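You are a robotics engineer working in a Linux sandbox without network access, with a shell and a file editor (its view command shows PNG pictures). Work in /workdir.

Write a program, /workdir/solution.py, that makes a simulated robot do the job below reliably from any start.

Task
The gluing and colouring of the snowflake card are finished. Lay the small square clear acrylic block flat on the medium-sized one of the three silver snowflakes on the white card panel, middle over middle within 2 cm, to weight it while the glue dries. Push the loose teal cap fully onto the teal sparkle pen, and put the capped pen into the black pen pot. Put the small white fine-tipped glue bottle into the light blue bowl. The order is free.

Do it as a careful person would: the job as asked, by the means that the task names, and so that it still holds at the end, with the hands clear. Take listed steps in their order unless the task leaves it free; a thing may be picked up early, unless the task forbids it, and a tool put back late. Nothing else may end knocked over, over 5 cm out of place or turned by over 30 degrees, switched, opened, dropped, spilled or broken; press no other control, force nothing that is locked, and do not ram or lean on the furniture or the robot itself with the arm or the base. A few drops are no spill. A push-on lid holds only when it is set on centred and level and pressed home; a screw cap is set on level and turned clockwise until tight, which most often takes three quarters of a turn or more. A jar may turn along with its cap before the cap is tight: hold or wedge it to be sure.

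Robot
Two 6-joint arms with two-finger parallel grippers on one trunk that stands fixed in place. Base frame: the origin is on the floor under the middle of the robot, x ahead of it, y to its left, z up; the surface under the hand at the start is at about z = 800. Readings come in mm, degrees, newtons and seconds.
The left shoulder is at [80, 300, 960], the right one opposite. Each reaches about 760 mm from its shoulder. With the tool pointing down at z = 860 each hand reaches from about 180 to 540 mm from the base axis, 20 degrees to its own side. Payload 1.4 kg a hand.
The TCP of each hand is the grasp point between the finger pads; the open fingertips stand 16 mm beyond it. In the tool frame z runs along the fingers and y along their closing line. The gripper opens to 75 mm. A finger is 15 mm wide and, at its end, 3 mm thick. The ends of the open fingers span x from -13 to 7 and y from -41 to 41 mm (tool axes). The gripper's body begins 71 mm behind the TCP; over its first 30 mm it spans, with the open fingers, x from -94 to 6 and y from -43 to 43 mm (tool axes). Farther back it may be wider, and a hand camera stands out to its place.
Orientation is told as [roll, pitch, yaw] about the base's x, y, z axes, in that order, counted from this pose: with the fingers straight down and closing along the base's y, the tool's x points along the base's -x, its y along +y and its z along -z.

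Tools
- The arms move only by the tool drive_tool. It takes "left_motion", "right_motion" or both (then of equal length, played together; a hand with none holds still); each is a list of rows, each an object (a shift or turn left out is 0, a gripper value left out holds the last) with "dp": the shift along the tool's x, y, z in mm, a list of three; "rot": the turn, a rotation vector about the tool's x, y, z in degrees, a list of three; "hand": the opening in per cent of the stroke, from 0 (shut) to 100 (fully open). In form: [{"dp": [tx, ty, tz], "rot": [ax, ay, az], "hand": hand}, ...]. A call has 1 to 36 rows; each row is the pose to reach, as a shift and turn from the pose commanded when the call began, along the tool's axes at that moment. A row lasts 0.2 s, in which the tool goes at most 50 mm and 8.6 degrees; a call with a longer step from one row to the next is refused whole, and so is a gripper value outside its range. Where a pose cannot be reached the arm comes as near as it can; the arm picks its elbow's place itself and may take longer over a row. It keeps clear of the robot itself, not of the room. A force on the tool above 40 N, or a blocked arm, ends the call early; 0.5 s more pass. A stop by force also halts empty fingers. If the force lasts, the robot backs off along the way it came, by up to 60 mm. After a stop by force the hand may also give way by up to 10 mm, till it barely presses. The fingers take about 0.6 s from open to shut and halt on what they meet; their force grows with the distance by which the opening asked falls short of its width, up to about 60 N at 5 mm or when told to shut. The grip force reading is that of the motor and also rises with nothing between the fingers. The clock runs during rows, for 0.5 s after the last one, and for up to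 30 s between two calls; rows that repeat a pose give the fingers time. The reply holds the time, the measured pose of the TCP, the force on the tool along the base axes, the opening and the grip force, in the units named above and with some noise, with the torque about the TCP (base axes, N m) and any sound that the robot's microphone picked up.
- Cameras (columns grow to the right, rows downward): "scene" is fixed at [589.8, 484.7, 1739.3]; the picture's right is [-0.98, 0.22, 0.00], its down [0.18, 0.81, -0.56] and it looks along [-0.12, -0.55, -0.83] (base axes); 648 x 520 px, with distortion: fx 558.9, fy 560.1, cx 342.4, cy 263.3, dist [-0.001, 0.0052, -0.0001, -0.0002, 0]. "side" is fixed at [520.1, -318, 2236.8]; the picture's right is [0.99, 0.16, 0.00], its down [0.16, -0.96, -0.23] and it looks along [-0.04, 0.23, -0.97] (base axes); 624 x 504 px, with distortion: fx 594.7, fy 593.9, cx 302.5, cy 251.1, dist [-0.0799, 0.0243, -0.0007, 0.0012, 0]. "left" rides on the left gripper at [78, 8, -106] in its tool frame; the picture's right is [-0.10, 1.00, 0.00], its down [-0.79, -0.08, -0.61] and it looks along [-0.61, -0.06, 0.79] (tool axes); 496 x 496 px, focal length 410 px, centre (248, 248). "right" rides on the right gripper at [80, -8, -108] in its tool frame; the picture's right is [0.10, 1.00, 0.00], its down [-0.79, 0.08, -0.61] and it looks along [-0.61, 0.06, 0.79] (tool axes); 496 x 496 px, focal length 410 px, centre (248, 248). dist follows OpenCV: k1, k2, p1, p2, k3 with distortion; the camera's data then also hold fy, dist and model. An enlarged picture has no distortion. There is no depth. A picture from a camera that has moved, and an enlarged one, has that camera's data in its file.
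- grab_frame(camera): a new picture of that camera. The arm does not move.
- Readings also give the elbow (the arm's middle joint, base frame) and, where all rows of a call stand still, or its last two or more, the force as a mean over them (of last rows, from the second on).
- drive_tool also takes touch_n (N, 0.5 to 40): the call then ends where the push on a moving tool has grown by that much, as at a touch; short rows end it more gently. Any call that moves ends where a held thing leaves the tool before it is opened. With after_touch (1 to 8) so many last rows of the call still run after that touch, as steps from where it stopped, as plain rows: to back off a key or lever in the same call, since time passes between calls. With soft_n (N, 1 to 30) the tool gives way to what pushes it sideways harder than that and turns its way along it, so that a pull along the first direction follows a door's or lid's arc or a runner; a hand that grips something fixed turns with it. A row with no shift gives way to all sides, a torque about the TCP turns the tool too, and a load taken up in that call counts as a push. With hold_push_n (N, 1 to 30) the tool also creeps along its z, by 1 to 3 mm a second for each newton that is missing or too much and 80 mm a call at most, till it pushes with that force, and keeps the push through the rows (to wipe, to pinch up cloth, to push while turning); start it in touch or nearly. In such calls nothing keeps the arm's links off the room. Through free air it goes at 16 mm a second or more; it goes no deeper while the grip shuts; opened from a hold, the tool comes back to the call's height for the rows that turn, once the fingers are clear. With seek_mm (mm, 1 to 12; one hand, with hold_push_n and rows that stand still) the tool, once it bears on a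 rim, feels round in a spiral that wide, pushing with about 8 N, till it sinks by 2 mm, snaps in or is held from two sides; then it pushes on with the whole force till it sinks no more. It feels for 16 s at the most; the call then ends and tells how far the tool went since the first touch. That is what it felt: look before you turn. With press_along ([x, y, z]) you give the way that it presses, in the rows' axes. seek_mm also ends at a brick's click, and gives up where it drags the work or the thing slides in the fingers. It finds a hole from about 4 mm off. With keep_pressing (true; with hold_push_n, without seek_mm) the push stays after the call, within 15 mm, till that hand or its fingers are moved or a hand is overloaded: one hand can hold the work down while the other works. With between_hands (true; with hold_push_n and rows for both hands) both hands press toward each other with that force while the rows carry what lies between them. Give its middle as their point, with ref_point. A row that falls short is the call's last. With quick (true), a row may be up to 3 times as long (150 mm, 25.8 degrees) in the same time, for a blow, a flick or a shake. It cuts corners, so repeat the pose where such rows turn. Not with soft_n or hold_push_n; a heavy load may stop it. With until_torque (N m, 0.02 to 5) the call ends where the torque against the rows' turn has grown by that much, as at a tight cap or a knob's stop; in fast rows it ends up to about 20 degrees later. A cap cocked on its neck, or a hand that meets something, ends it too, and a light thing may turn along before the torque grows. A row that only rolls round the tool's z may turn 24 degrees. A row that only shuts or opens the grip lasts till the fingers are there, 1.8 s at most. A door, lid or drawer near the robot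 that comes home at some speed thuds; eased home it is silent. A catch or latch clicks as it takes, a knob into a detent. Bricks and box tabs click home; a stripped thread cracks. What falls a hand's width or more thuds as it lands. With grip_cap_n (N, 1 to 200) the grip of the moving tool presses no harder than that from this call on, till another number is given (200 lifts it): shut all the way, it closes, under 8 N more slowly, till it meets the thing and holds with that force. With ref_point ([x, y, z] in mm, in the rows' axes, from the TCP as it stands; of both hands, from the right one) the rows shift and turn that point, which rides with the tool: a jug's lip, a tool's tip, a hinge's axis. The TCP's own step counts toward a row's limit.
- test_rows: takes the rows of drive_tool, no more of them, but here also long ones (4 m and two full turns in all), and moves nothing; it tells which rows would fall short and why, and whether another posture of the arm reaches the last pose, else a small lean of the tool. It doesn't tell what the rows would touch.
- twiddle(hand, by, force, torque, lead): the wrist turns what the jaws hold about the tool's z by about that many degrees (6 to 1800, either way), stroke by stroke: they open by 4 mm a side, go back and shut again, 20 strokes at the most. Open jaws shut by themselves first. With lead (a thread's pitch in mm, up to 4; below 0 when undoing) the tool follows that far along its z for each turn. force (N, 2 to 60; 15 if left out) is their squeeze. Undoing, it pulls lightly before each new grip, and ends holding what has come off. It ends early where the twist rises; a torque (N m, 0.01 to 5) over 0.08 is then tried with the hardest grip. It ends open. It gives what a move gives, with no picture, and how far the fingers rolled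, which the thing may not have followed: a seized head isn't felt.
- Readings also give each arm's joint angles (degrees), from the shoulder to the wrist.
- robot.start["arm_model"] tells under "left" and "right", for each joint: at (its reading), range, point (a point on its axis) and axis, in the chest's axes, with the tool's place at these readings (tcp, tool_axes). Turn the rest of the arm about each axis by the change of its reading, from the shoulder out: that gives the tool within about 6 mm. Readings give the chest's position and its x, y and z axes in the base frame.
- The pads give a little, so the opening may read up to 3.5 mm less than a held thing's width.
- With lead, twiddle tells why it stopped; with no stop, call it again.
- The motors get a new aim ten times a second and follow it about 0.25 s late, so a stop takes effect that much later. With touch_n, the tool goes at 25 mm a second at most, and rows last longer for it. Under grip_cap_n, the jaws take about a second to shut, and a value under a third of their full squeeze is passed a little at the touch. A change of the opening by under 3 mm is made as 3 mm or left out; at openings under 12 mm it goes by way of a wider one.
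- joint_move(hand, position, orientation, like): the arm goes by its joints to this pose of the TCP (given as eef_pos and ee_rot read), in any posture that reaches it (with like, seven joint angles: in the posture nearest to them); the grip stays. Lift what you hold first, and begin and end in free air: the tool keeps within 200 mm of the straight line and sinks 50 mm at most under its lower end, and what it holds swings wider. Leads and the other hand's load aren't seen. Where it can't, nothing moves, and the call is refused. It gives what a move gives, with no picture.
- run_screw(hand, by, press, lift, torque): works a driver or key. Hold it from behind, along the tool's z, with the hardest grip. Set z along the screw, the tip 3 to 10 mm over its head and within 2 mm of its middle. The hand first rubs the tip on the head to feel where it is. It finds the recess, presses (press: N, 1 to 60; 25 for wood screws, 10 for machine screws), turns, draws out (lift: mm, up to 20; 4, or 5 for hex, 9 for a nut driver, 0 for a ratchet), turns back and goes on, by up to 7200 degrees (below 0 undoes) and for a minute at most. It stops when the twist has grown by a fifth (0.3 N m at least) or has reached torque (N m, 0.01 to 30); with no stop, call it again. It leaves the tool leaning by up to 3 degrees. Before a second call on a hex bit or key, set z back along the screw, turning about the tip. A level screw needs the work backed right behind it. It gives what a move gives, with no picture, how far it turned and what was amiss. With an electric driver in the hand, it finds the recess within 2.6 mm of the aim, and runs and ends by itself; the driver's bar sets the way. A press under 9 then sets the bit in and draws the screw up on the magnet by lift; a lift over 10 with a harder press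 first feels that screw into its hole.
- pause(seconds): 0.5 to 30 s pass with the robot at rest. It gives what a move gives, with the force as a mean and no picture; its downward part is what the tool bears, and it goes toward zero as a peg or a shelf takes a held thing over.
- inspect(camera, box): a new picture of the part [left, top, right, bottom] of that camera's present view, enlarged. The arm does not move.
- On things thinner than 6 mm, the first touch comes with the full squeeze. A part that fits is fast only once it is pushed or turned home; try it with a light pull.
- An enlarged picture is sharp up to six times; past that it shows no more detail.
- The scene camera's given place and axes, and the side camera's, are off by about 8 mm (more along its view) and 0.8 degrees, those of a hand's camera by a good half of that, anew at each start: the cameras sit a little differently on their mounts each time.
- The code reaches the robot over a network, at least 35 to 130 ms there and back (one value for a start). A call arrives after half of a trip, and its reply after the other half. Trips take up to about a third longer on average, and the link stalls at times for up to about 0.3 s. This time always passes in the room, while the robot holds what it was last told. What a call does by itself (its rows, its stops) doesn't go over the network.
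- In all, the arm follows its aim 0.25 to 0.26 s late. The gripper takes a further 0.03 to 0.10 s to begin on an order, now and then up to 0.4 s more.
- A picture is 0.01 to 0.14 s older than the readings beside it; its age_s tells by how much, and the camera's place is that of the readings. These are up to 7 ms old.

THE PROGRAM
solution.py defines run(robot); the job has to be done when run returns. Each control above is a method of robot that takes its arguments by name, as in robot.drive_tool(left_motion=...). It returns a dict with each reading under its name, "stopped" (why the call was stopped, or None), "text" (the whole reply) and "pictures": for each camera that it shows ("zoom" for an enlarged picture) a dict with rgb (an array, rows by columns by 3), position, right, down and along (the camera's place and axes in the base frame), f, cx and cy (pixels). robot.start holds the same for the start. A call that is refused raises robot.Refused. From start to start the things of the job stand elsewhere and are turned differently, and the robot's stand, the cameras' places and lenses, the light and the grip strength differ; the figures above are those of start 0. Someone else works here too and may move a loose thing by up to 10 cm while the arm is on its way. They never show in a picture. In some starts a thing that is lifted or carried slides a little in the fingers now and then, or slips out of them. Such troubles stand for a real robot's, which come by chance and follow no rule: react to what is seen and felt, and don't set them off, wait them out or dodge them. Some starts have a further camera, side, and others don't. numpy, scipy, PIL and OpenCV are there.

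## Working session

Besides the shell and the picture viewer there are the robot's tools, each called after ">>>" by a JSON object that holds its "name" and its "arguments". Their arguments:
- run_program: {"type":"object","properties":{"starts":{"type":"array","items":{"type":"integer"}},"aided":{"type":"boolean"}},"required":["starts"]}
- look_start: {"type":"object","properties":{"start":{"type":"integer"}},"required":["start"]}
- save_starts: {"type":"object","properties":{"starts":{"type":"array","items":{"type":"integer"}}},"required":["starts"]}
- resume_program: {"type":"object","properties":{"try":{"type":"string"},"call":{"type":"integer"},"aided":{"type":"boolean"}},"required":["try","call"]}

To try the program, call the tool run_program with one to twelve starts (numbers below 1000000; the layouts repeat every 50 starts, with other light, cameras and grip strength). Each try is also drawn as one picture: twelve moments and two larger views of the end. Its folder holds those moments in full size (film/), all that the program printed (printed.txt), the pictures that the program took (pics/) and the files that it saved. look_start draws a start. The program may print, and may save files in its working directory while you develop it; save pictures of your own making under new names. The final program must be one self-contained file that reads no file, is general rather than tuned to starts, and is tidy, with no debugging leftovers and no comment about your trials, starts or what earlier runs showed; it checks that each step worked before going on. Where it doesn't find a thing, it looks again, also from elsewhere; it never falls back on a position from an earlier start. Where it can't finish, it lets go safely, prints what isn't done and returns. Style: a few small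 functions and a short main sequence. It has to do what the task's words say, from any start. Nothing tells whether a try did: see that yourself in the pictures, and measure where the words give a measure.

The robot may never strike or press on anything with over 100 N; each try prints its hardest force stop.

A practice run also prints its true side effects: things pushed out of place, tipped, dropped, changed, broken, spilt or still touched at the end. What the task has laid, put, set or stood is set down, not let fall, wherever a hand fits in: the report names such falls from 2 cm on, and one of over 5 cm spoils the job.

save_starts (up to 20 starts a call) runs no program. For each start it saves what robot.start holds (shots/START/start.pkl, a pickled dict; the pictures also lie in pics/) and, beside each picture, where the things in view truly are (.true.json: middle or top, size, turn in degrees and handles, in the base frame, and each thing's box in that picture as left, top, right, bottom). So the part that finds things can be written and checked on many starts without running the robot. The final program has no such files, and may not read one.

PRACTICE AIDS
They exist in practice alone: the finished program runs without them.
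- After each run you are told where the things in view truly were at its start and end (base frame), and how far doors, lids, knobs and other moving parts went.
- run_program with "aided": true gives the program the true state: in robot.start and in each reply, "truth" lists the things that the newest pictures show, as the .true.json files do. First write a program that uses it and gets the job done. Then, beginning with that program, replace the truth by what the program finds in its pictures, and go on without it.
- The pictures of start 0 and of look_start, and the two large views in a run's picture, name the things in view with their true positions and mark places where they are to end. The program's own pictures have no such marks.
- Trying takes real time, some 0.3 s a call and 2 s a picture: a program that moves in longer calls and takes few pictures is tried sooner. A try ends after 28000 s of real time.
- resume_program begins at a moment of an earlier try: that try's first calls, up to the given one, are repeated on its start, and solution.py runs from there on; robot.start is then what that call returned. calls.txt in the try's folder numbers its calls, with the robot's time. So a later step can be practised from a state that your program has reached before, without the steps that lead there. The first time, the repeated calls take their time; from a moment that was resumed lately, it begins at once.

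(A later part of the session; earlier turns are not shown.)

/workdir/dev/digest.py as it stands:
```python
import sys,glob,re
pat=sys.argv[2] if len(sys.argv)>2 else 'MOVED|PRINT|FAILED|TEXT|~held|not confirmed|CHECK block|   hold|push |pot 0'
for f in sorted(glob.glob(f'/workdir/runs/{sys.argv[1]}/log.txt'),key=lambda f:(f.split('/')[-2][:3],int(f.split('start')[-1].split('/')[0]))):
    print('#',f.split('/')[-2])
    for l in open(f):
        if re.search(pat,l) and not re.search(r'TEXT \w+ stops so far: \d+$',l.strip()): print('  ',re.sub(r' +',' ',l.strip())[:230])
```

>>> {"name": "run_program", "arguments": {"starts": [84,89,34,83,77,33,101,105,112,118,127,130], "aided": true}}

```text
start 84: the program ran to its end; ended at 504 s after 359 calls; force stops 0; side effects: none; picture: runs/050_start84/film.png
truly, at the start (base frame, mm): small acrylic block middle [469.0, -6.0, 805.0], turned -131.0 degrees; medium silver snowflake middle [627.0, 53.0, 804.0], turned -88.0 degrees; teal sparkle pen middle [395.0, 149.0, 806.0], turned -90.0 degrees; pen pot middle [393.0, 289.0, 849.0], turned 154.0 degrees; fine-tip glue bottle middle [475.0, -70.0, 812.0], turned -90.0 degrees; blue sorting bowl middle [441.0, -226.0, 821.0], turned -95.0 degrees; pencil middle [419.0, 307.0, 889.0], turned -144.0 degrees; large acrylic block middle [555.0, 325.0, 806.0], turned -82.0 degrees; marker pen middle [407.0, 280.0, 871.0], turned -99.0 degrees; pen middle [390.0, 318.0, 875.0], turned -86.0 degrees; pen middle [394.0, 261.0, 875.0], turned 90.0 degrees; pen middle [368.0, 302.0, 875.0], turned -24.0 degrees; teal pen cap middle [460.0, 180.0, 820.0], turned -90.0 degrees; pencil middle [367.0, 271.0, 889.0], turned 35.0 degrees; cream note card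 middle [655.0, 325.0, 800.0], turned -87.0 degrees; white background card middle [570.0, 450.0, 800.0], turned -94.0 degrees
truly, at the end (base frame, mm): small acrylic block middle [627.0, 54.0, 809.0], turned -114.0 degrees; medium silver snowflake middle [626.0, 53.0, 804.0], turned -88.0 degrees; teal sparkle pen middle [381.0, 308.0, 872.0], turned -59.0 degrees; pen pot middle [393.0, 289.0, 849.0], turned 154.0 degrees; fine-tip glue bottle middle [440.0, -228.0, 827.0], turned -90.0 degrees; blue sorting bowl middle [441.0, -226.0, 821.0], turned -95.0 degrees; teal pen cap middle [371.0, 321.0, 926.0], turned 177.0 degrees; pencil middle [367.0, 271.0, 889.0], turned 34.0 degrees; pen middle [368.0, 302.0, 875.0], turned -24.0 degrees; pen middle [390.0, 317.0, 874.0], turned -84.0 degrees; pencil middle [419.0, 308.0, 889.0], turned -142.0 degrees; pen middle [394.0, 261.0, 875.0], turned 89.0 degrees; marker pen middle [387.0, 284.0, 866.0], turned -12.0 degrees; glue nozzle middle [478.0, -228.0, 839.0], turned -90.0 degrees; large acrylic block middle [555.0, 325.0, 806.0], turned -82.0 degrees; silver sparkle pen middle [564.0, -318.0, 806.0], turned 95.0 degrees

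start 89: the program ran to its end; ended at 421 s after 310 calls; force stops 0; side effects: none; picture: runs/050_start89/film.png
truly, at the start (base frame, mm): small acrylic block middle [440.0, 69.0, 805.0], turned -3.0 degrees; medium silver snowflake middle [627.0, 53.0, 804.0], turned -88.0 degrees; teal sparkle pen middle [395.0, 149.0, 806.0], turned -90.0 degrees; pen pot middle [437.0, 305.0, 849.0], turned 138.0 degrees; fine-tip glue bottle middle [475.0, -70.0, 812.0], turned -90.0 degrees; blue sorting bowl middle [324.0, -199.0, 821.0], turned -143.0 degrees; pencil middle [467.0, 315.0, 889.0], turned -160.0 degrees; marker pen middle [448.0, 292.0, 871.0], turned -115.0 degrees; pen middle [442.0, 333.0, 875.0], turned -102.0 degrees; pen middle [430.0, 278.0, 875.0], turned 74.0 degrees; pen middle [417.0, 324.0, 875.0], turned -40.0 degrees; large acrylic block middle [555.0, 325.0, 806.0], turned -82.0 degrees; pencil middle [407.0, 295.0, 889.0], turned 19.0 degrees; teal pen cap middle [460.0, 180.0, 820.0], turned -90.0 degrees; cream note card middle [655.0, 325.0, 800.0], turned -87.0 degrees; white background card middle [570.0, 450.0, 800.0], turned -94.0 degrees
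truly, at the end (base frame, mm): small acrylic block middle [627.0, 52.0, 809.0], turned -23.0 degrees; medium silver snowflake middle [626.0, 53.0, 804.0], turned -88.0 degrees; teal sparkle pen middle [437.0, 305.0, 873.0], turned -28.0 degrees; pen pot middle [437.0, 305.0, 849.0], turned 138.0 degrees; fine-tip glue bottle middle [321.0, -199.0, 827.0], turned -12.0 degrees; blue sorting bowl middle [324.0, -199.0, 821.0], turned -143.0 degrees; teal pen cap middle [437.0, 305.0, 929.0], turned -159.0 degrees; pencil middle [407.0, 295.0, 889.0], turned 19.0 degrees; pen middle [417.0, 324.0, 875.0], turned -40.0 degrees; pen middle [442.0, 333.0, 875.0], turned -102.0 degrees; pen middle [430.0, 278.0, 875.0], turned 74.0 degrees; pencil middle [467.0, 315.0, 889.0], turned -160.0 degrees; marker pen middle [448.0, 292.0, 871.0], turned -115.0 degrees; glue nozzle middle [328.0, -162.0, 839.0], turned -12.0 degrees; large acrylic block middle [555.0, 325.0, 806.0], turned -82.0 degrees; silver sparkle pen middle [564.0, -318.0, 806.0], turned 95.0 degrees

start 34: the program ran to its end; ended at 522 s after 410 calls; force stops 0; side effects: none; picture: runs/050_start34/film.png
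truly, at the start (base frame, mm): small acrylic block middle [469.0, -6.0, 805.0], turned -131.0 degrees; medium silver snowflake middle [627.0, 53.0, 804.0], turned -88.0 degrees; teal sparkle pen middle [395.0, 149.0, 806.0], turned -90.0 degrees; pen pot middle [393.0, 289.0, 849.0], turned 154.0 degrees; fine-tip glue bottle middle [475.0, -70.0, 812.0], turned -90.0 degrees; blue sorting bowl middle [441.0, -226.0, 821.0], turned -95.0 degrees; pencil middle [419.0, 307.0, 889.0], turned -144.0 degrees; large acrylic block middle [555.0, 325.0, 806.0], turned -82.0 degrees; marker pen middle [407.0, 280.0, 871.0], turned -99.0 degrees; pen middle [390.0, 318.0, 875.0], turned -86.0 degrees; pen middle [394.0, 261.0, 875.0], turned 90.0 degrees; pen middle [368.0, 302.0, 875.0], turned -24.0 degrees; teal pen cap middle [460.0, 180.0, 820.0], turned -90.0 degrees; pencil middle [367.0, 271.0, 889.0], turned 35.0 degrees; cream note card middle [655.0, 325.0, 800.0], turned -87.0 degrees; white background card middle [570.0, 450.0, 800.0], turned -94.0 degrees
truly, at the end (base frame, mm): small acrylic block middle [627.0, 54.0, 809.0], turned -114.0 degrees; medium silver snowflake middle [626.0, 52.0, 804.0], turned -88.0 degrees; teal sparkle pen middle [394.0, 278.0, 873.0], turned -44.0 degrees; pen pot middle [394.0, 289.0, 849.0], turned 154.0 degrees; fine-tip glue bottle middle [440.0, -227.0, 827.0], turned -50.0 degrees; blue sorting bowl middle [441.0, -226.0, 821.0], turned -95.0 degrees; teal pen cap middle [394.0, 266.0, 927.0], turned -170.0 degrees; pencil middle [393.0, 267.0, 878.0], turned 136.0 degrees; pen middle [381.0, 281.0, 866.0], turned 88.0 degrees; pencil middle [416.0, 288.0, 878.0], turned 132.0 degrees; pen middle [404.0, 306.0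, 866.0], turned 159.0 degrees; pen middle [405.0, 265.0, 874.0], turned 160.0 degrees; marker pen middle [410.0, 279.0, 872.0], turned -18.0 degrees; glue nozzle middle [470.0, -203.0, 839.0], turned -50.0 degrees; large acrylic block middle [555.0, 325.0, 806.0], turned -82.0 degrees; silver sparkle pen middle [564.0, -318.0, 806.0], turned 95.0 degrees

start 83: the program ran to its end; ended at 487 s after 327 calls; force stops 0; side effects: none; picture: runs/050_start83/film.png
truly, at the start (base frame, mm): small acrylic block middle [584.0, -53.0, 805.0], turned -15.0 degrees; medium silver snowflake middle [727.0, 3.0, 804.0], turned -88.0 degrees; teal sparkle pen middle [495.0, 99.0, 806.0], turned -90.0 degrees; pen pot middle [520.0, 251.0, 849.0], turned 130.0 degrees; fine-tip glue bottle middle [575.0, -120.0, 812.0], turned -90.0 degrees; blue sorting bowl middle [541.0, -339.0, 821.0], turned 139.0 degrees; pencil middle [489.0, 245.0, 889.0], turned 11.0 degrees; pen middle [502.0, 273.0, 875.0], turned -48.0 degrees; pen middle [510.0, 225.0, 875.0], turned 66.0 degrees; pen middle [528.0, 278.0, 875.0], turned -110.0 degrees; marker pen middle [529.0, 237.0, 871.0], turned -123.0 degrees; pencil middle [551.0, 257.0, 889.0], turned -168.0 degrees; silver sparkle pen middle [664.0, -368.0, 806.0], turned 95.0 degrees; glue nozzle middle [615.0, -120.0, 812.0], turned -90.0 degrees; teal pen cap middle [560.0, 130.0, 820.0], turned -90.0 degrees; silver pen cap middle [669.0, -424.0, 806.0], turned 95.0 degrees
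truly, at the end (base frame, mm): small acrylic block middle [719.0, 6.0, 809.0], turned -24.0 degrees; medium silver snowflake middle [727.0, 3.0, 804.0], turned -88.0 degrees; teal sparkle pen middle [520.0, 257.0, 873.0], turned -56.0 degrees; pen pot middle [520.0, 251.0, 849.0], turned 130.0 degrees; fine-tip glue bottle middle [545.0, -338.0, 828.0], turned -90.0 degrees; blue sorting bowl middle [541.0, -339.0, 821.0], turned 139.0 degrees; teal pen cap middle [520.0, 257.0, 929.0], turned -174.0 degrees; pencil middle [489.0, 245.0, 889.0], turned 11.0 degrees; pen middle [502.0, 273.0, 875.0], turned -48.0 degrees; pen middle [528.0, 278.0, 875.0], turned -110.0 degrees; pen middle [510.0, 225.0, 875.0], turned 66.0 degrees; pencil middle [551.0, 257.0, 889.0], turned -168.0 degrees; marker pen middle [529.0, 237.0, 871.0], turned -123.0 degrees; glue nozzle middle [583.0, -338.0, 841.0], turned -90.0 degrees

start 77: the program ran to its end; ended at 456 s after 326 calls; force stops 0; side effects: none; picture: runs/050_start77/film.png
truly, at the start (base frame, mm): small acrylic block middle [526.0, -43.0, 805.0], turned -57.0 degrees; medium silver snowflake middle [677.0, 3.0, 804.0], turned -88.0 degrees; teal sparkle pen middle [445.0, 99.0, 806.0], turned -90.0 degrees; pen pot middle [473.0, 250.0, 849.0], turned 161.0 degrees; fine-tip glue bottle middle [525.0, -120.0, 812.0], turned -90.0 degrees; blue sorting bowl middle [455.0, -279.0, 821.0], turned 68.0 degrees; pen middle [447.0, 260.0, 875.0], turned -17.0 degrees; pencil middle [449.0, 229.0, 889.0], turned 42.0 degrees; pen middle [466.0, 278.0, 875.0], turned -79.0 degrees; pen middle [478.0, 222.0, 875.0], turned 97.0 degrees; marker pen middle [488.0, 243.0, 871.0], turned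 -92.0 degrees; pencil middle [497.0, 271.0, 889.0], turned -137.0 degrees; silver sparkle pen middle [614.0, -368.0, 806.0], turned 95.0 degrees; glue nozzle middle [565.0, -120.0, 812.0], turned -90.0 degrees; silver pen cap middle [619.0, -424.0, 806.0], turned 95.0 degrees; gold sparkle pen middle [651.0, -372.0, 806.0], turned 98.0 degrees
truly, at the end (base frame, mm): small acrylic block middle [676.0, 6.0, 809.0], turned -25.0 degrees; medium silver snowflake middle [677.0, 2.0, 804.0], turned -88.0 degrees; teal sparkle pen middle [475.0, 255.0, 873.0], turned -49.0 degrees; pen pot middle [473.0, 250.0, 849.0], turned 161.0 degrees; fine-tip glue bottle middle [458.0, -280.0, 828.0], turned -90.0 degrees; blue sorting bowl middle [455.0, -279.0, 821.0], turned 68.0 degrees; teal pen cap middle [475.0, 255.0, 929.0], turned -156.0 degrees; pen middle [447.0, 260.0, 875.0], turned -17.0 degrees; pencil middle [449.0, 229.0, 889.0], turned 42.0 degrees; pen middle [466.0, 278.0, 874.0], turned -79.0 degrees; pencil middle [497.0, 271.0, 889.0], turned -137.0 degrees; pen middle [478.0, 222.0, 875.0], turned 97.0 degrees; marker pen middle [488.0, 243.0, 871.0], turned -92.0 degrees; glue nozzle middle [496.0, -280.0, 840.0], turned -90.0 degrees; silver sparkle pen middle [614.0, -368.0, 806.0], turned 95.0 degrees; large acrylic block middle [605.0, 275.0, 806.0], turned -82.0 degrees

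start 33: the program ran to its end; ended at 462 s after 320 calls; force stops 0; side effects: none; picture: runs/050_start33/film.png
truly, at the start (base frame, mm): small acrylic block middle [584.0, -53.0, 805.0], turned -15.0 degrees; medium silver snowflake middle [727.0, 3.0, 804.0], turned -88.0 degrees; teal sparkle pen middle [495.0, 99.0, 806.0], turned -90.0 degrees; pen pot middle [520.0, 251.0, 849.0], turned 130.0 degrees; fine-tip glue bottle middle [575.0, -120.0, 812.0], turned -90.0 degrees; blue sorting bowl middle [541.0, -339.0, 821.0], turned 139.0 degrees; pencil middle [489.0, 245.0, 889.0], turned 11.0 degrees; pen middle [502.0, 273.0, 875.0], turned -48.0 degrees; pen middle [510.0, 225.0, 875.0], turned 66.0 degrees; pen middle [528.0, 278.0, 875.0], turned -110.0 degrees; marker pen middle [529.0, 237.0, 871.0], turned -123.0 degrees; pencil middle [551.0, 257.0, 889.0], turned -168.0 degrees; silver sparkle pen middle [664.0, -368.0, 806.0], turned 95.0 degrees; glue nozzle middle [615.0, -120.0, 812.0], turned -90.0 degrees; teal pen cap middle [560.0, 130.0, 820.0], turned -90.0 degrees; silver pen cap middle [669.0, -424.0, 806.0], turned 95.0 degrees
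truly, at the end (base frame, mm): small acrylic block middle [720.0, 5.0, 809.0], turned -23.0 degrees; medium silver snowflake middle [727.0, 3.0, 804.0], turned -88.0 degrees; teal sparkle pen middle [524.0, 252.0, 873.0], turned -46.0 degrees; pen pot middle [520.0, 251.0, 849.0], turned 130.0 degrees; fine-tip glue bottle middle [540.0, -338.0, 827.0], turned -95.0 degrees; blue sorting bowl middle [541.0, -339.0, 821.0], turned 139.0 degrees; pencil middle [489.0, 245.0, 889.0], turned 11.0 degrees; teal pen cap middle [524.0, 252.0, 929.0], turned -152.0 degrees; pen middle [502.0, 273.0, 875.0], turned -47.0 degrees; pen middle [528.0, 278.0, 875.0], turned -110.0 degrees; pen middle [510.0, 225.0, 875.0], turned 66.0 degrees; pencil middle [551.0, 257.0, 889.0], turned -167.0 degrees; marker pen middle [529.0, 237.0, 871.0], turned -123.0 degrees; glue nozzle middle [578.0, -338.0, 839.0], turned -95.0 degrees

start 101: the program ran to its end; ended at 435 s after 308 calls; force stops 0; side effects: none; picture: runs/050_start101/film.png
truly, at the start (base frame, mm): small acrylic block middle [462.0, -12.0, 805.0], turned 119.0 degrees; medium silver snowflake middle [627.0, 53.0, 804.0], turned -88.0 degrees; teal sparkle pen middle [395.0, 149.0, 806.0], turned -90.0 degrees; pen pot middle [455.0, 393.0, 849.0], turned -88.0 degrees; fine-tip glue bottle middle [475.0, -70.0, 812.0], turned -90.0 degrees; blue sorting bowl middle [311.0, -175.0, 821.0], turned -164.0 degrees; pen middle [431.0, 377.0, 875.0], turned 32.0 degrees; pencil middle [427.0, 407.0, 889.0], turned -26.0 degrees; pen middle [455.0, 365.0, 875.0], turned 94.0 degrees; silver sparkle pen middle [564.0, -318.0, 806.0], turned 95.0 degrees; marker pen middle [456.0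, 410.0, 871.0], turned 19.0 degrees; pencil middle [483.0, 378.0, 889.0], turned 153.0 degrees; pen middle [479.0, 407.0, 875.0], turned -152.0 degrees; silver pen cap middle [569.0, -374.0, 806.0], turned 95.0 degrees; teal pen cap middle [460.0, 180.0, 820.0], turned -90.0 degrees; gold sparkle pen middle [601.0, -322.0, 806.0], turned 98.0 degrees
truly, at the end (base frame, mm): small acrylic block middle [627.0, 51.0, 809.0], turned 66.0 degrees; medium silver snowflake middle [627.0, 53.0, 804.0], turned -88.0 degrees; teal sparkle pen middle [456.0, 389.0, 873.0], turned 0.0 degrees; pen pot middle [455.0, 393.0, 849.0], turned -88.0 degrees; fine-tip glue bottle middle [313.0, -174.0, 828.0], turned -4.0 degrees; blue sorting bowl middle [311.0, -175.0, 821.0], turned -164.0 degrees; teal pen cap middle [456.0, 389.0, 929.0], turned -13.0 degrees; pencil middle [427.0, 407.0, 889.0], turned -26.0 degrees; pen middle [431.0, 377.0, 875.0], turned 32.0 degrees; pen middle [455.0, 365.0, 875.0], turned 94.0 degrees; pencil middle [483.0, 378.0, 889.0], turned 153.0 degrees; marker pen middle [456.0, 410.0, 871.0], turned 19.0 degrees; pen middle [479.0, 407.0, 875.0], turned -152.0 degrees; glue nozzle middle [314.0, -136.0, 840.0], turned -4.0 degrees; large acrylic block middle [555.0, 325.0, 806.0], turned -82.0 degrees; silver sparkle pen middle [564.0, -318.0, 806.0], turned 95.0 degrees

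start 105: the program ran to its end; ended at 463 s after 315 calls; force stops 0; side effects: none; picture: runs/050_start105/film.png
truly, at the start (base frame, mm): small acrylic block middle [505.0, -4.0, 805.0], turned 43.0 degrees; medium silver snowflake middle [727.0, 53.0, 804.0], turned -88.0 degrees; teal sparkle pen middle [495.0, 149.0, 806.0], turned -90.0 degrees; pen pot middle [445.0, 312.0, 849.0], turned 27.0 degrees; fine-tip glue bottle middle [575.0, -70.0, 812.0], turned -90.0 degrees; blue sorting bowl middle [451.0, -131.0, 821.0], turned -5.0 degrees; pen middle [422.0, 328.0, 875.0], turned -37.0 degrees; marker pen middle [429.0, 307.0, 871.0], turned 133.0 degrees; pencil middle [444.0, 280.0, 889.0], turned 89.0 degrees; pencil middle [447.0, 344.0, 889.0], turned -92.0 degrees; pen middle [470.0, 297.0, 875.0], turned 147.0 degrees; pen middle [471.0, 324.0, 875.0], turned -151.0 degrees; silver sparkle pen middle [664.0, -318.0, 806.0], turned 95.0 degrees; teal pen cap middle [560.0, 180.0, 820.0], turned -90.0 degrees; silver pen cap middle [669.0, -374.0, 806.0], turned 95.0 degrees; gold sparkle pen middle [701.0, -322.0, 806.0], turned 98.0 degrees
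truly, at the end (base frame, mm): small acrylic block middle [727.0, 52.0, 809.0], turned 69.0 degrees; medium silver snowflake middle [727.0, 53.0, 804.0], turned -88.0 degrees; teal sparkle pen middle [453.0, 316.0, 873.0], turned 12.0 degrees; pen pot middle [445.0, 312.0, 849.0], turned 27.0 degrees; fine-tip glue bottle middle [450.0, -132.0, 827.0], turned -92.0 degrees; blue sorting bowl middle [451.0, -131.0, 821.0], turned -5.0 degrees; teal pen cap middle [453.0, 316.0, 929.0], turned -76.0 degrees; pen middle [422.0, 328.0, 875.0], turned -37.0 degrees; pencil middle [447.0, 344.0, 889.0], turned -92.0 degrees; pencil middle [444.0, 280.0, 889.0], turned 89.0 degrees; marker pen middle [429.0, 307.0, 871.0], turned 133.0 degrees; pen middle [471.0, 324.0, 875.0], turned -151.0 degrees; pen middle [470.0, 297.0, 874.0], turned 147.0 degrees; glue nozzle middle [488.0, -133.0, 838.0], turned -92.0 degrees

start 112: the program ran to its end; ended at 486 s after 341 calls; force stops 0; side effects: none; picture: runs/050_start112/film.png
truly, at the start (base frame, mm): small acrylic block middle [423.0, -63.0, 805.0], turned -100.0 degrees; medium silver snowflake middle [627.0, 3.0, 804.0], turned -88.0 degrees; teal sparkle pen middle [395.0, 99.0, 806.0], turned -90.0 degrees; pen pot middle [350.0, 259.0, 849.0], turned 78.0 degrees; fine-tip glue bottle middle [475.0, -120.0, 812.0], turned -90.0 degrees; blue sorting bowl middle [442.0, -214.0, 821.0], turned 168.0 degrees; pen middle [377.0, 269.0, 875.0], turned -162.0 degrees; pen middle [357.0, 286.0, 875.0], turned -100.0 degrees; pencil middle [374.0, 238.0, 889.0], turned 140.0 degrees; pencil middle [326.0, 280.0, 889.0], turned -41.0 degrees; marker pen middle [345.0, 243.0, 871.0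], turned -175.0 degrees; pen middle [323.0, 251.0, 875.0], turned 14.0 degrees; large acrylic block middle [555.0, 275.0, 806.0], turned -82.0 degrees; silver sparkle pen middle [564.0, -368.0, 806.0], turned 95.0 degrees; teal pen cap middle [460.0, 130.0, 820.0], turned -90.0 degrees; white background card middle [570.0, 400.0, 800.0], turned -94.0 degrees
truly, at the end (base frame, mm): small acrylic block middle [629.0, 1.0, 809.0], turned -27.0 degrees; medium silver snowflake middle [627.0, 3.0, 804.0], turned -88.0 degrees; teal sparkle pen middle [357.0, 260.0, 873.0], turned 6.0 degrees; pen pot middle [350.0, 259.0, 849.0], turned 78.0 degrees; fine-tip glue bottle middle [443.0, -217.0, 828.0], turned -90.0 degrees; blue sorting bowl middle [442.0, -214.0, 821.0], turned 168.0 degrees; teal pen cap middle [357.0, 260.0, 929.0], turned -123.0 degrees; pencil middle [326.0, 280.0, 889.0], turned -42.0 degrees; pen middle [355.0, 287.0, 875.0], turned -89.0 degrees; pen middle [323.0, 251.0, 875.0], turned 14.0 degrees; pencil middle [374.0, 238.0, 889.0], turned 142.0 degrees; pen middle [376.0, 269.0, 875.0], turned -162.0 degrees; marker pen middle [344.0, 243.0, 871.0], turned -175.0 degrees; glue nozzle middle [481.0, -216.0, 840.0], turned -90.0 degrees; silver sparkle pen middle [564.0, -368.0, 806.0], turned 95.0 degrees; large acrylic block middle [555.0, 275.0, 806.0], turned -82.0 degrees

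start 118: the program ran to its end; ended at 402 s after 297 calls; force stops 0; side effects: none; picture: runs/050_start118/film.png
truly, at the start (base frame, mm): small acrylic block middle [452.0, 110.0, 805.0], turned -46.0 degrees; medium silver snowflake middle [627.0, 53.0, 804.0], turned -88.0 degrees; teal sparkle pen middle [395.0, 149.0, 806.0], turned -90.0 degrees; pen pot middle [394.0, 325.0, 849.0], turned 103.0 degrees; fine-tip glue bottle middle [475.0, -70.0, 812.0], turned -90.0 degrees; blue sorting bowl middle [417.0, -237.0, 821.0], turned 9.0 degrees; pencil middle [425.0, 316.0, 889.0], turned 165.0 degrees; large acrylic block middle [555.0, 325.0, 806.0], turned -82.0 degrees; pen middle [414.0, 346.0, 875.0], turned -137.0 degrees; marker pen middle [396.0, 308.0, 871.0], turned -150.0 degrees; pen middle [388.0, 353.0, 875.0], turned -75.0 degrees; pen middle [373.0, 306.0, 875.0], turned 39.0 degrees; teal pen cap middle [460.0, 180.0, 820.0], turned -90.0 degrees; pencil middle [363.0, 334.0, 889.0], turned -16.0 degrees; cream note card middle [655.0, 325.0, 800.0], turned -87.0 degrees; silver sparkle pen middle [564.0, -318.0, 806.0], turned 95.0 degrees
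truly, at the end (base frame, mm): small acrylic block middle [629.0, 52.0, 809.0], turned -114.0 degrees; medium silver snowflake middle [627.0, 53.0, 804.0], turned -88.0 degrees; teal sparkle pen middle [399.0, 327.0, 873.0], turned 14.0 degrees; pen pot middle [394.0, 325.0, 849.0], turned 103.0 degrees; fine-tip glue bottle middle [419.0, -234.0, 828.0], turned -40.0 degrees; blue sorting bowl middle [417.0, -237.0, 821.0], turned 9.0 degrees; teal pen cap middle [399.0, 327.0, 929.0], turned -151.0 degrees; pencil middle [363.0, 334.0, 889.0], turned -16.0 degrees; pen middle [373.0, 306.0, 875.0], turned 39.0 degrees; pen middle [388.0, 353.0, 875.0], turned -75.0 degrees; pencil middle [425.0, 316.0, 889.0], turned 165.0 degrees; pen middle [414.0, 346.0, 874.0], turned -137.0 degrees; marker pen middle [396.0, 308.0, 871.0], turned -151.0 degrees; glue nozzle middle [443.0, -205.0, 841.0], turned -40.0 degrees; large acrylic block middle [555.0, 325.0, 806.0], turned -82.0 degrees; silver sparkle pen middle [564.0, -318.0, 806.0], turned 95.0 degrees

start 127: the program ran to its end; ended at 458 s after 329 calls; force stops 0; side effects: none; picture: runs/050_start127/film.png
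truly, at the start (base frame, mm): small acrylic block middle [526.0, -43.0, 805.0], turned -57.0 degrees; medium silver snowflake middle [677.0, 3.0, 804.0], turned -88.0 degrees; teal sparkle pen middle [445.0, 99.0, 806.0], turned -90.0 degrees; pen pot middle [473.0, 250.0, 849.0], turned 161.0 degrees; fine-tip glue bottle middle [525.0, -120.0, 812.0], turned -90.0 degrees; blue sorting bowl middle [455.0, -279.0, 821.0], turned 68.0 degrees; pen middle [447.0, 260.0, 875.0], turned -17.0 degrees; pencil middle [449.0, 229.0, 889.0], turned 42.0 degrees; pen middle [466.0, 278.0, 875.0], turned -79.0 degrees; pen middle [478.0, 222.0, 875.0], turned 97.0 degrees; marker pen middle [488.0, 243.0, 871.0], turned -92.0 degrees; pencil middle [497.0, 271.0, 889.0], turned -137.0 degrees; silver sparkle pen middle [614.0, -368.0, 806.0], turned 95.0 degrees; glue nozzle middle [565.0, -120.0, 812.0], turned -90.0 degrees; silver pen cap middle [619.0, -424.0, 806.0], turned 95.0 degrees; teal pen cap middle [510.0, 130.0, 820.0], turned -90.0 degrees
truly, at the end (base frame, mm): small acrylic block middle [679.0, 3.0, 809.0], turned -25.0 degrees; medium silver snowflake middle [677.0, 3.0, 804.0], turned -88.0 degrees; teal sparkle pen middle [466.0, 253.0, 873.0], turned -43.0 degrees; pen pot middle [473.0, 250.0, 849.0], turned 161.0 degrees; fine-tip glue bottle middle [454.0, -281.0, 827.0], turned -90.0 degrees; blue sorting bowl middle [455.0, -279.0, 821.0], turned 68.0 degrees; teal pen cap middle [466.0, 253.0, 929.0], turned -147.0 degrees; pen middle [447.0, 260.0, 875.0], turned -17.0 degrees; pencil middle [449.0, 229.0, 889.0], turned 42.0 degrees; pen middle [466.0, 278.0, 874.0], turned -79.0 degrees; pencil middle [497.0, 271.0, 889.0], turned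 -137.0 degrees; pen middle [478.0, 222.0, 875.0], turned 97.0 degrees; marker pen middle [488.0, 243.0, 871.0], turned -92.0 degrees; glue nozzle middle [492.0, -281.0, 839.0], turned -90.0 degrees; silver sparkle pen middle [614.0, -368.0, 806.0], turned 95.0 degrees; large acrylic block middle [605.0, 275.0, 806.0], turned -82.0 degrees

start 130: the program ran to its end; ended at 410 s after 284 calls; force stops 0; side effects: none; picture: runs/050_start130/film.png
truly, at the start (base frame, mm): small acrylic block middle [442.0, -58.0, 805.0], turned 5.0 degrees; medium silver snowflake middle [677.0, -47.0, 804.0], turned -88.0 degrees; teal sparkle pen middle [445.0, 49.0, 806.0], turned -90.0 degrees; pen pot middle [398.0, 298.0, 849.0], turned -87.0 degrees; fine-tip glue bottle middle [525.0, -170.0, 812.0], turned -90.0 degrees; blue sorting bowl middle [450.0, -348.0, 821.0], turned 49.0 degrees; pencil middle [427.0, 284.0, 889.0], turned 154.0 degrees; pen middle [422.0, 313.0, 875.0], turned -151.0 degrees; marker pen middle [399.0, 315.0, 871.0], turned 20.0 degrees; pen middle [399.0, 270.0, 875.0], turned 95.0 degrees; pen middle [375.0, 281.0, 875.0], turned 33.0 degrees; pencil middle [369.0, 312.0, 889.0], turned -25.0 degrees; large acrylic block middle [605.0, 225.0, 806.0], turned -82.0 degrees; white background card middle [620.0, 350.0, 800.0], turned -94.0 degrees; glue nozzle middle [565.0, -170.0, 812.0], turned -90.0 degrees; teal pen cap middle [510.0, 80.0, 820.0], turned -90.0 degrees
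truly, at the end (base frame, mm): small acrylic block middle [678.0, -46.0, 809.0], turned 22.0 degrees; medium silver snowflake middle [677.0, -47.0, 804.0], turned -88.0 degrees; teal sparkle pen middle [399.0, 292.0, 873.0], turned -8.0 degrees; pen pot middle [398.0, 298.0, 849.0], turned -87.0 degrees; fine-tip glue bottle middle [450.0, -349.0, 827.0], turned -89.0 degrees; blue sorting bowl middle [450.0, -348.0, 821.0], turned 49.0 degrees; teal pen cap middle [399.0, 292.0, 929.0], turned 5.0 degrees; pencil middle [369.0, 312.0, 889.0], turned -25.0 degrees; pen middle [375.0, 281.0, 875.0], turned 33.0 degrees; pencil middle [427.0, 284.0, 889.0], turned 154.0 degrees; pen middle [399.0, 270.0, 875.0], turned 95.0 degrees; marker pen middle [399.0, 315.0, 871.0], turned 20.0 degrees; pen middle [422.0, 313.0, 875.0], turned -151.0 degrees; glue nozzle middle [488.0, -349.0, 839.0], turned -89.0 degrees; silver sparkle pen middle [614.0, -418.0, 806.0], turned 95.0 degrees; large acrylic block middle [605.0, 225.0, 806.0], turned -82.0 degrees
```

```bash
cd /workdir; python3 dev/digest.py '050_*' 'MOVED|PRINT|CRASH|TEXT|== set|~held|CHECK block|CHECK slid|creep|capfit' | grep -v "joint 4 at its end"
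```

```text
# 050_start33
   == set_down 239s [-15. -33. 109. 61. 80. -11.] [-14. -30. 108. 63. 80. -12.]
   239s PRINT Setback: the pen had to be moved first.
   creep 17 69/1.9 67/3.9 65/2.7 62/1.0 58/1.8 54/0.3 51/3.1 48/0.7 43/0.9 39/0.2 35/1.1 31/0.8 26/0.5 21/0.4 17/0.9 12/1.6 7/0.9 ang [0.7 0.9]
   capfit 0.58/0.60:2 0.62/0.61:0 0.62/0.61:0 0.57/0.60:1 0.58/0.60:0 0.22/0.59:1 0.16/0.60:1 0.06/0.58:0 0.22/0.59:0 0.08/0.58:0 0.06/0.59:0 0.05/0.59:0
   CHECK slid False 0.5 (array([ 1.6, -1. , -3.5]), 6)
   CHECK block 0.38 seen [-6.3 3.2 5. ] true [-7. 2. 5.]
   462s PRINT Done.
# 050_start34
   == set_down 249s [-15. -30. 108. 62. 80. -11.] [-16. -33. 108. 61. 79. -10.]
   249s PRINT Setback: the pen had to be moved first.
   ~held teal pen cap left off in tool by [ 8.4 1.1 -12.3] right 373.0
   ~held teal pen cap left off in tool by [ 1.1 0.5 -1.5] right 375.8
   ~held teal pen cap left off in tool by [ 8.5 0.7 -11.5] right 402.3
   ~held teal pen cap left off in tool by [ 0.8 -0.2 -1.7] right 405.2
   creep 53 69/5.2 69/2.8 66/4.2 64/3.5 62/0.8 58/2.7 55/1.0 50/0.9 48/1.4 43/0.5 38/0.8 33/1.8 30/1.8 22/12.4 69/2.1 68/2.6 65/2.7 62/1.1 57/1.4 56/12.0 54/7.4 53/4.0 50/1.1 47/1.5 42/3.0 38/3.1 36/2.3 33/1.0 28/2.3 24/2.5 21/1.7 17
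   capfit 0.58/0.59:2 0.55/0.59:0 0.58/0.58:0 0.60/0.60:1 0.33/0.57:0 0.39/0.56:1 0.32/0.51:14 0.60/0.57:13 0.59/0.58:0 0.57/0.58:1 0.57/0.58:0 0.60/0.59:0 0.43/0.59:1 0.62/0.57:1 0.27/0.58:1 0.24/0.56:0 0.08/0.57:0 0.25/0.54:0 0.30/
   ~held teal sparkle pen left off in tool by [ 0.2 -2.1 -11.9] scene 474.6
   ~MOVED pen pot [393. 289. 849.] -> [397. 288. 851.] yaw 154.0 tilt 4 between 465s and 475s
   ~MOVED marker pen [407. 280. 871.] -> [424. 278. 872.] yaw -170.0 tilt 91 between 465s and 475s
   ~MOVED pen pot [397. 288. 851.] -> [394. 289. 849.] yaw 154.0 tilt 0 between 475s and 482s
   ~MOVED marker pen [424. 278. 872.] -> [410. 279. 872.] yaw -18.0 tilt 90 between 475s and 482s
   CHECK slid False 0.54 (array([ 0.6, -0.8, 0.2]), 1)
   CHECK block 0.51 seen [0.8 1.4 5. ] true [1. 2. 5.]
   522s PRINT Done.
# 050_start77
   == set_down 231s [-16. -32. 109. 62. 79. -11.] [-15. -28. 108. 64. 79. -10.]
   231s PRINT Setback: the pen had to be moved first.
   creep 19 69/4.1 67/1.3 65/1.3 61/3.2 59/0.9 55/0.9 49/1.2 44/0.6 41/5.2 40/2.9 37/0.4 33/3.0 30/3.0 27/1.0 23/2.0 18/1.9 14/0.8 10/0.7 5/1.6 ang [1. 1.2]
   capfit 0.48/0.60:2 0.52/0.60:0 0.32/0.59:0 0.55/0.59:0 0.56/0.59:0 0.65/0.59:0 0.09/0.57:0 0.09/0.58:0 0.37/0.59:0 0.27/0.59:0 0.16/0.58:0 0.09/0.59:0 0.11/0.59:0 0.13/0.63:1
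   CHECK slid False 0.62 (array([ 0.6, -1.4, -2.2]), 2)
   CHECK block 0.54 seen [-0.6 3.7 5. ] true [-1. 4. 5.]
   456s PRINT Done.
# 050_start83
   == set_down 254s [-15. -32. 109. 62. 80. -11.] [-14. -30. 108. 63. 80. -11.]
   254s PRINT Setback: the pen had to be moved first.
   creep 19 69/1.8 67/4.8 66/3.9 63/3.8 60/2.1 57/1.7 53/5.0 52/1.2 47/1.1 42/1.1 39/3.0 37/0.4 33/0.9 27/0.1 23/0.4 19/0.5 15/1.4 11/1.9 7/1.0 ang [1.1 2.9]
   capfit 0.53/0.54:2 0.46/0.54:0 0.52/0.56:0 0.42/0.57:0 0.47/0.57:0 0.46/0.55:0 0.09/0.53:0 0.16/0.53:0 0.05/0.53:0 0.29/0.52:1 0.10/0.52:0 0.03/0.52:0 0.10/0.54:2
   CHECK slid False 0.52 (array([ 3. , -2.4, -5. ]), 6)
   CHECK block 0.52 seen [-8. 3.8 5. ] true [-8. 3. 5.]
   486s PRINT Done.
# 050_start84
   == set_down 247s [-15. -31. 109. 62. 80. -11.] [-18. -33. 109. 61. 77. -12.]
   247s PRINT Setback: the pen had to be moved first.
   ~held teal pen cap left off in tool by [ 8.9 1.1 -13.1] right 373.7
   ~held teal pen cap left off in tool by [ 1.2 0.4 -2. ] right 377.9
   creep 32 69/6.5 69/0.5 66/2.3 62/1.7 58/1.3 52/5.7 50/1.2 48/2.5 45/1.5 40/0.7 36/0.7 28/12.2 69/2.4 67/2.1 64/3.0 61/0.4 57/1.8 57/12.3 55/8.2 54/2.6 51/0.8 47/1.1 42/2.4 38/1.6 34/2.5 30/1.5 25/1.1 22/1.3 18/1.5 13/1.3 8/0.6 4/1
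   capfit 0.67/0.66:3 0.64/0.65:0 0.66/0.67:0 0.62/0.66:0 0.56/0.66:0 0.57/0.65:1 0.33/0.52:14 0.58/0.66:13 0.62/0.68:0 0.69/0.65:0 0.61/0.66:0 0.54/0.66:0 0.46/0.63:0 0.10/0.65:0 0.09/0.64:0 0.08/0.64:0 0.33/0.62:0 0.35/0.62:0 0.04/
   ~MOVED marker pen [407. 280. 871.] -> [398. 276. 871.] yaw 6.0 tilt 89 between 442s and 451s
   ~MOVED marker pen [398. 276. 871.] -> [387. 284. 866.] yaw -12.0 tilt 108 between 451s and 459s
   CHECK slid False 0.59 (array([ 0.9, -1.4, -0.5]), 0)
   CHECK block 0.45 seen [-0.2 1.7 5. ] true [1. 1. 5.]
   504s PRINT Done.
# 050_start89
   creep 18 67/4.1 66/1.1 63/3.0 61/1.9 57/1.3 53/2.9 48/1.3 45/4.8 43/1.1 39/1.1 35/0.5 30/0.8 26/0.8 20/2.5 18/2.7 14/0.9 10/0.7 5/2.0 ang [1.1 1.5]
   capfit 0.58/0.61:4 0.61/0.63:0 0.56/0.62:0 0.65/0.63:0 0.62/0.61:0 0.51/0.63:0 0.20/0.60:0 0.09/0.60:0 0.08/0.62:0 0.40/0.60:1 0.25/0.61:0 0.11/0.61:0 0.07/0.61:0 0.04/0.63:1
   368s PRINT Setback: the left hand misses the block.
   ~MOVED small acrylic block [440. 69. 805.] -> [390. 97. 805.] yaw -4.0 tilt 0 between 358s and 380s
   CHECK slid False 0.59 (array([ 2.3, -2. , 0.7]), 0)
   CHECK block 0.54 seen [ 0.8 -0.7 5. ] true [ 1. -1. 5.]
   421s PRINT Done.
# 050_start101
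   creep 17 68/3.3 66/2.7 64/4.4 62/1.8 57/1.6 54/0.7 49/3.4 46/1.6 42/0.9 37/1.4 33/1.7 28/0.8 24/1.7 19/0.1 15/0.6 10/0.5 6/1.2 ang [0.4 2.3]
   capfit 0.48/0.64:1 0.50/0.64:0 0.49/0.62:0 0.45/0.63:0 0.18/0.62:0 0.19/0.61:0 0.21/0.63:1 0.06/0.62:0 0.17/0.61:0 0.05/0.61:0 0.02/0.62:0 0.11/0.63:0
   380s PRINT Setback: the left hand misses the block.
   ~MOVED small acrylic block [462. -12. 805.] -> [457. 74. 805.] yaw 118.0 tilt 0 between 370s and 393s
   CHECK slid False 0.56 (array([-0.8, -2.8, 0.6]), 0)
   CHECK block 0.49 seen [ 0.5 -1.1 5. ] true [ 0. -2. 5.]
   435s PRINT Done.
# 050_start105
   creep 29 68/1.0 66/3.5 64/5.1 61/3.3 59/1.0 55/1.5 50/3.9 49/2.9 45/0.4 41/0.4 36/0.3 33/3.5 67/6.1 68/2.8 66/1.3 62/0.8 56/0.4 53/1.7 48/1.8 44/3.4 41/1.5 37/1.7 33/0.5 29/2.8 26/0.5 21/1.2 17/1.5 12/1.4 8/1.9 ang [ 1.2 -0.1]
   capfit 0.53/0.66:5 0.53/0.64:1 0.55/0.65:1 0.58/0.66:1 0.38/0.65:1 0.49/0.65:2 0.60/0.65:0 0.63/0.66:1 0.62/0.65:2 0.60/0.66:2 0.55/0.65:1 0.11/0.64:3 0.06/0.64:2 0.06/0.62:2 0.12/0.63:2 0.23/0.64:1 0.03/0.64:0 0.03/0.63:1 0.11/0.
   CHECK slid False 0.57 (array([ 1. , -3.7, -0.8]), 6)
   CHECK block 0.47 seen [-0.5 -0.2 5. ] true [ 0. -1. 5.]
   463s PRINT Done.
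# 050_start112
   == set_down 259s [-15. -32. 109. 62. 80. -11.] [-17. -31. 109. 62. 77. -11.]
   259s PRINT Setback: the pen had to be moved first.
   creep 19 69/3.2 68/2.9 66/5.0 64/1.8 60/1.3 55/0.6 54/5.9 52/3.6 49/2.3 46/1.7 41/0.6 37/1.1 32/1.1 27/0.7 23/1.0 19/0.8 16/0.8 11/0.9 6/0.9 ang [3.1 1.1]
   capfit 0.59/0.57:1 0.64/0.60:0 0.65/0.59:0 0.66/0.59:1 0.66/0.57:0 0.60/0.58:0 0.28/0.57:0 0.09/0.58:0 0.07/0.56:0 0.08/0.57:0 0.26/0.56:0 0.04/0.57:0 0.04/0.57:0 0.10/0.58:0
   CHECK slid False 0.52 (array([-1.3, -2.3, -2.6]), 0)
   CHECK block 0.58 seen [ 2.2 -0.1 5. ] true [ 2. -2. 5.]
   485s PRINT Done.
# 050_start118
   180s PRINT Setback: the bowl is no longer where it was seen.
   creep 17 70/5.1 69/1.3 66/4.3 64/2.3 61/2.2 58/1.7 51/1.2 46/0.9 42/1.3 37/0.2 33/0.2 29/1.5 23/0.3 18/0.9 15/0.3 10/0.3 5/0.9 ang [0.4 0.5]
   capfit 0.57/0.51:2 0.56/0.51:0 0.55/0.51:0 0.48/0.51:0 0.24/0.51:0 0.33/0.51:0 0.06/0.50:0 0.16/0.50:0 0.20/0.51:0 0.21/0.51:0 0.07/0.50:0 0.10/0.52:0
   CHECK slid False 0.63 (array([-1. , -1.6, 2. ]), 0)
   CHECK block 0.55 seen [ 1.9 -0.2 5. ] true [ 2. -1. 5.]
   402s PRINT Done.
# 050_start127
   == set_down 238s [-15. -32. 109. 62. 79. -11.] [-16. -28. 108. 64. 78. -11.]
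   238s PRINT Setback: the pen had to be moved first.
   creep 17 68/1.9 66/2.2 62/4.8 59/1.5 54/0.4 49/1.0 47/6.8 45/0.8 40/2.0 35/2.5 34/0.7 29/2.2 25/1.8 20/1.5 15/0.7 12/1.0 7/0.3 ang [0.3 3.5]
   capfit 0.59/0.60:2 0.42/0.62:1 0.55/0.63:0 0.61/0.61:0 0.38/0.60:1 0.48/0.59:0 0.63/0.58:0 0.07/0.59:0 0.35/0.60:0 0.26/0.59:0 0.16/0.58:0 0.03/0.60:0 0.08/0.60:0
   ~held teal sparkle pen left off in tool by [ 4.5 -5.4 -4.2] scene 385.9
   CHECK slid False 0.66 (array([ 0.4, -1.2, -2.1]), 2)
   CHECK block 0.54 seen [ 3.1 -0.3 5. ] true [2. 0. 5.]
   458s PRINT Done.
# 050_start130
   creep 17 68/3.4 67/0.9 63/2.3 61/2.0 57/2.6 53/1.4 49/1.2 46/1.1 41/0.5 36/0.1 32/0.2 27/0.9 23/0.7 19/1.0 13/0.5 9/0.8 5/0.9 ang [1.1 0.7]
   capfit 0.60/0.59:1 0.60/0.60:0 0.61/0.60:0 0.64/0.61:0 0.49/0.58:0 0.20/0.55:0 0.11/0.55:0 0.09/0.56:0 0.19/0.56:0 0.15/0.57:0 0.03/0.54:0 0.12/0.56:0 0.12/0.57:1
   CHECK slid False 0.56 (array([ 1.3, 2.1, -2.4]), 0)
   CHECK block 0.38 seen [0.4 1.7 5. ] true [1. 1. 5.]
   410s PRINT Done.
```

```bash
cd /workdir; cat runs/050_start34/log.txt | cut -c1-260 | sed -n '/pass_pen/,$p' | head -80; echo; cat runs/050_start84/log.txt | cut -c1-260 | sed -n '/cap_pen/,$p' | head -40
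```

```text
== pass_pen 317s [-17. -32. 108.  62.  77. -10.] [ 15.   2.  74.  61. 100.  13.]
317s inspect scene cap@[461.2 179.9 820. ]/0:0.46 -> cap@[461.2 179.9 820. ]/0:0.46 cpu0.0
317s best_grasp cap@[461.2 179.9 820. ]/0:0.46 -> left h50 p50 a0 cpu0.3
  confirm cap 0.55 [-1.  0.  0.]
  grip left 12.6 29.5 [455.1 175.2 837.7] [-0.7, 1.3, 1.4]
335s lift cap@[461.2 179.9 820. ]/0:0.46 left h50 p50 a0 -> left cpu0.7
   hold cap [0.32, 0.51] [ 3.7 13.1  0.5  0.   1.7  0. ]
   ~held teal pen cap left off in tool by [  8.4   1.1 -12.3] right 373.0
   hold cap [0.6, 0.57] [ -3.5 -12.5  -0.5   0.   -0.7  -0. ]
   ~held teal pen cap left off in tool by [ 1.1  0.5 -1.5] right 375.8
   hold cap [0.03, 0.51] [ 3.4 12.3  0.5  0.   0.2 -0.1]
   ~held teal pen cap left off in tool by [  8.5   0.7 -11.5] right 402.3
   hold cap [0.57, 0.58] [ -3.1 -11.8  -0.3   0.   -0.7  -0. ]
   ~held teal pen cap left off in tool by [ 0.8 -0.2 -1.7] right 405.2
  creep 53 69/5.2 69/2.8 66/4.2 64/3.5 62/0.8 58/2.7 55/1.0 50/0.9 48/1.4 43/0.5 38/0.8 33/1.8 30/1.8 22/12.4 69/2.1 68/2.6 65/2.7 62/1.1 57/1.4 56/12.0 54/7.4 53/4.0 50/1.1 47/1.5 42/3.0 38/3.1 36/2.3 33/1.0 28/2.3 24/2.5 21/1.7 17/1.5 9/13.9 69/3.9 68/1.3 64
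  capfit 0.58/0.59:2 0.55/0.59:0 0.58/0.58:0 0.60/0.60:1 0.33/0.57:0 0.39/0.56:1 0.32/0.51:14 0.60/0.57:13 0.59/0.58:0 0.57/0.58:1 0.57/0.58:0 0.60/0.59:0 0.43/0.59:1 0.62/0.57:1 0.27/0.58:1 0.24/0.56:0 0.08/0.57:0 0.25/0.54:0 0.30/0.57:0 0.03/0.51:13 0.57/0.5
  push 15.0 ['stopped', 'text', 'time', 'chest position', 'chest axes', 'truth', 'pictures', 'arm_model', 'heard']
   hold cap [0.01, 0.53] [ 5.5 11.8  0.7  0.   0.8 -0.1]
== cap_pen 446s [16. 33. 73. 60. 32. 71.] [-16. -33. 109.  61.  78. -11.]
453s inspect scene pen pot@[394.  288.5 898. ]/0:0.55 -> pen pot@[394.  288.5 898. ]/0:0.55 cpu0.1
  teal scene 0
  teal side 1
   hold pen [0.3, 0.6] [ 1.6 -0.4  4.7  0.   0.2 -0.8]
459s inspect scene pen pot@[394.  288.5 898. ]/0:0.55 -> pen pot@[394.  288.5 898. ]/0:0.56 cpu0.1
  pot 5 est butt [ -7.6   5.1 135.6] true butt [  0.5   0.8 139.6] mid [ -2.   2. 209.]
   ~held teal sparkle pen left off in tool by [  0.2  -2.1 -11.9] scene 474.6
   ~MOVED pen pot [393. 289. 849.] -> [397. 288. 851.] yaw 154.0 tilt 4 between 465s and 475s
   ~MOVED marker pen [407. 280. 871.] -> [424. 278. 872.] yaw -170.0 tilt 91 between 465s and 475s
  pot 13 est butt [40.3 -8.3 41.2] true butt [15.5  0.7 48.6] mid [ 18.  -3. 118.]
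   ~MOVED pen pot [397. 288. 851.] -> [394. 289. 849.] yaw 154.0 tilt 0 between 475s and 482s
   ~MOVED marker pen [424. 278. 872.] -> [410. 279. 872.] yaw -18.0 tilt 90 between 475s and 482s
482s inspect scene pen pot@[394.  288.5 898. ]/0:0.55 -> pen pot@[395.  288.5 898. ]/0:0.65 cpu0.1
  teal scene 194
== put_pen_in_pot 482s [-17. -32. 107.  62.  77. -10.] [-16. -33. 109.  61.  79. -11.]
  flake [0. 0. 0.] 0.149
482s inspect scene block@[470.1  -5.9 805. ]/49:0.48 -> block@[470.1  -5.9 805. ]/49:0.55 cpu0.1
482s best_grasp block@[470.1  -5.9 805. ]/49:0.55 -> left h270 p52 a0 cpu0.5
  confirm block 0.55 [-1.7 -1.9  0. ]
  grip left 47.1 26.3 [462.9  -4.1 818.3] [-1.3, 0.8, 1.6]
502s lift block@[470.1  -5.9 805. ]/49:0.55 left h270 p52 a0 -> left cpu0.3
  flake [0. 0. 0.] 0.151
CHECK slid False 0.54 (array([ 0.6, -0.8,  0.2]), 1)
  flake [-3.  0.  0.] 0.054
CHECK block 0.51 seen [0.8 1.4 5. ] true [1. 2. 5.]
== lay_block_on_flake 522s [-17. -32. 107.  62.  77. -10.] [-16. -33. 109.  61.  79. -11.]
522s PRINT Done.

== cap_pen 421s [15. 33. 73. 60. 33. 70.] [-17. -33. 108.  62.  79. -11.]
429s inspect scene pen pot@[394.  289.5 898. ]/0:0.59 -> pen pot@[394.  289.5 898. ]/0:0.59 cpu0.1
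  teal scene 7
  teal side 0
   hold pen [0.3, 0.59] [ 3.1 -1.8  4.1  0.  -0.1  0.2]
435s inspect scene pen pot@[394.  289.5 898. ]/0:0.59 -> pen pot@[394.  289.5 898. ]/0:0.59 cpu0.1
  pot 5 est butt [ -5.6   6.1 135.6] true butt [  0.2   5.  139.6] mid [ -1.   5. 209.]
   ~MOVED marker pen [407. 280. 871.] -> [398. 276. 871.] yaw 6.0 tilt 89 between 442s and 451s
  pot 13 est butt [-5.3  1.2  7.7] true butt [ 1.   1.  11.6] mid [ 1.  1. 81.]
   ~MOVED marker pen [398. 276. 871.] -> [387. 284. 866.] yaw -12.0 tilt 108 between 451s and 459s
459s inspect scene pen pot@[394.  289.5 898. ]/0:0.59 -> pen pot@[394.  289.5 898. ]/0:0.30 cpu0.1
459s inspect scene pen pot@[393.9 289.4 898. ]/0:0.30 -> pen pot@[393.9 289.4 898. ]/0:0.30 cpu0.1
459s inspect scene pen pot@[393.9 289.4 898. ]/0:0.29 -> pen pot@[393.9 289.4 898. ]/0:0.30 cpu0.1
  teal scene 735
== put_pen_in_pot 459s [-18. -32. 107.  62.  77. -10.] [-17. -33. 108.  62.  79. -11.]
  flake [0. 0. 0.] 0.154
459s inspect scene block@[469.3  -5.3 805. ]/48:0.58 -> block@[469.3  -5.3 805. ]/49:0.52 cpu0.1
459s best_grasp block@[469.3  -5.3 805. ]/49:0.52 -> left h270 p52 a0 cpu0.4
  confirm block 0.58 [-0.6 -2.2  0. ]
  grip left 46.8 29.0 [463.5  -3.6 817.7] [-3.5, 2.7, 2.8]
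484s lift block@[469.3  -5.3 805. ]/49:0.52 left h270 p52 a0 -> left cpu0.3
  flake [0. 0. 0.] 0.155
CHECK slid False 0.59 (array([ 0.9, -1.4, -0.5]), 0)
  flake [-2.  0.  0.] 0.054
CHECK block 0.45 seen [-0.2  1.7  5. ] true [1. 1. 5.]
== lay_block_on_flake 504s [-17. -33. 108.  62.  77. -10.] [-17. -33. 108.  62.  79. -11.]
504s PRINT Done.
```

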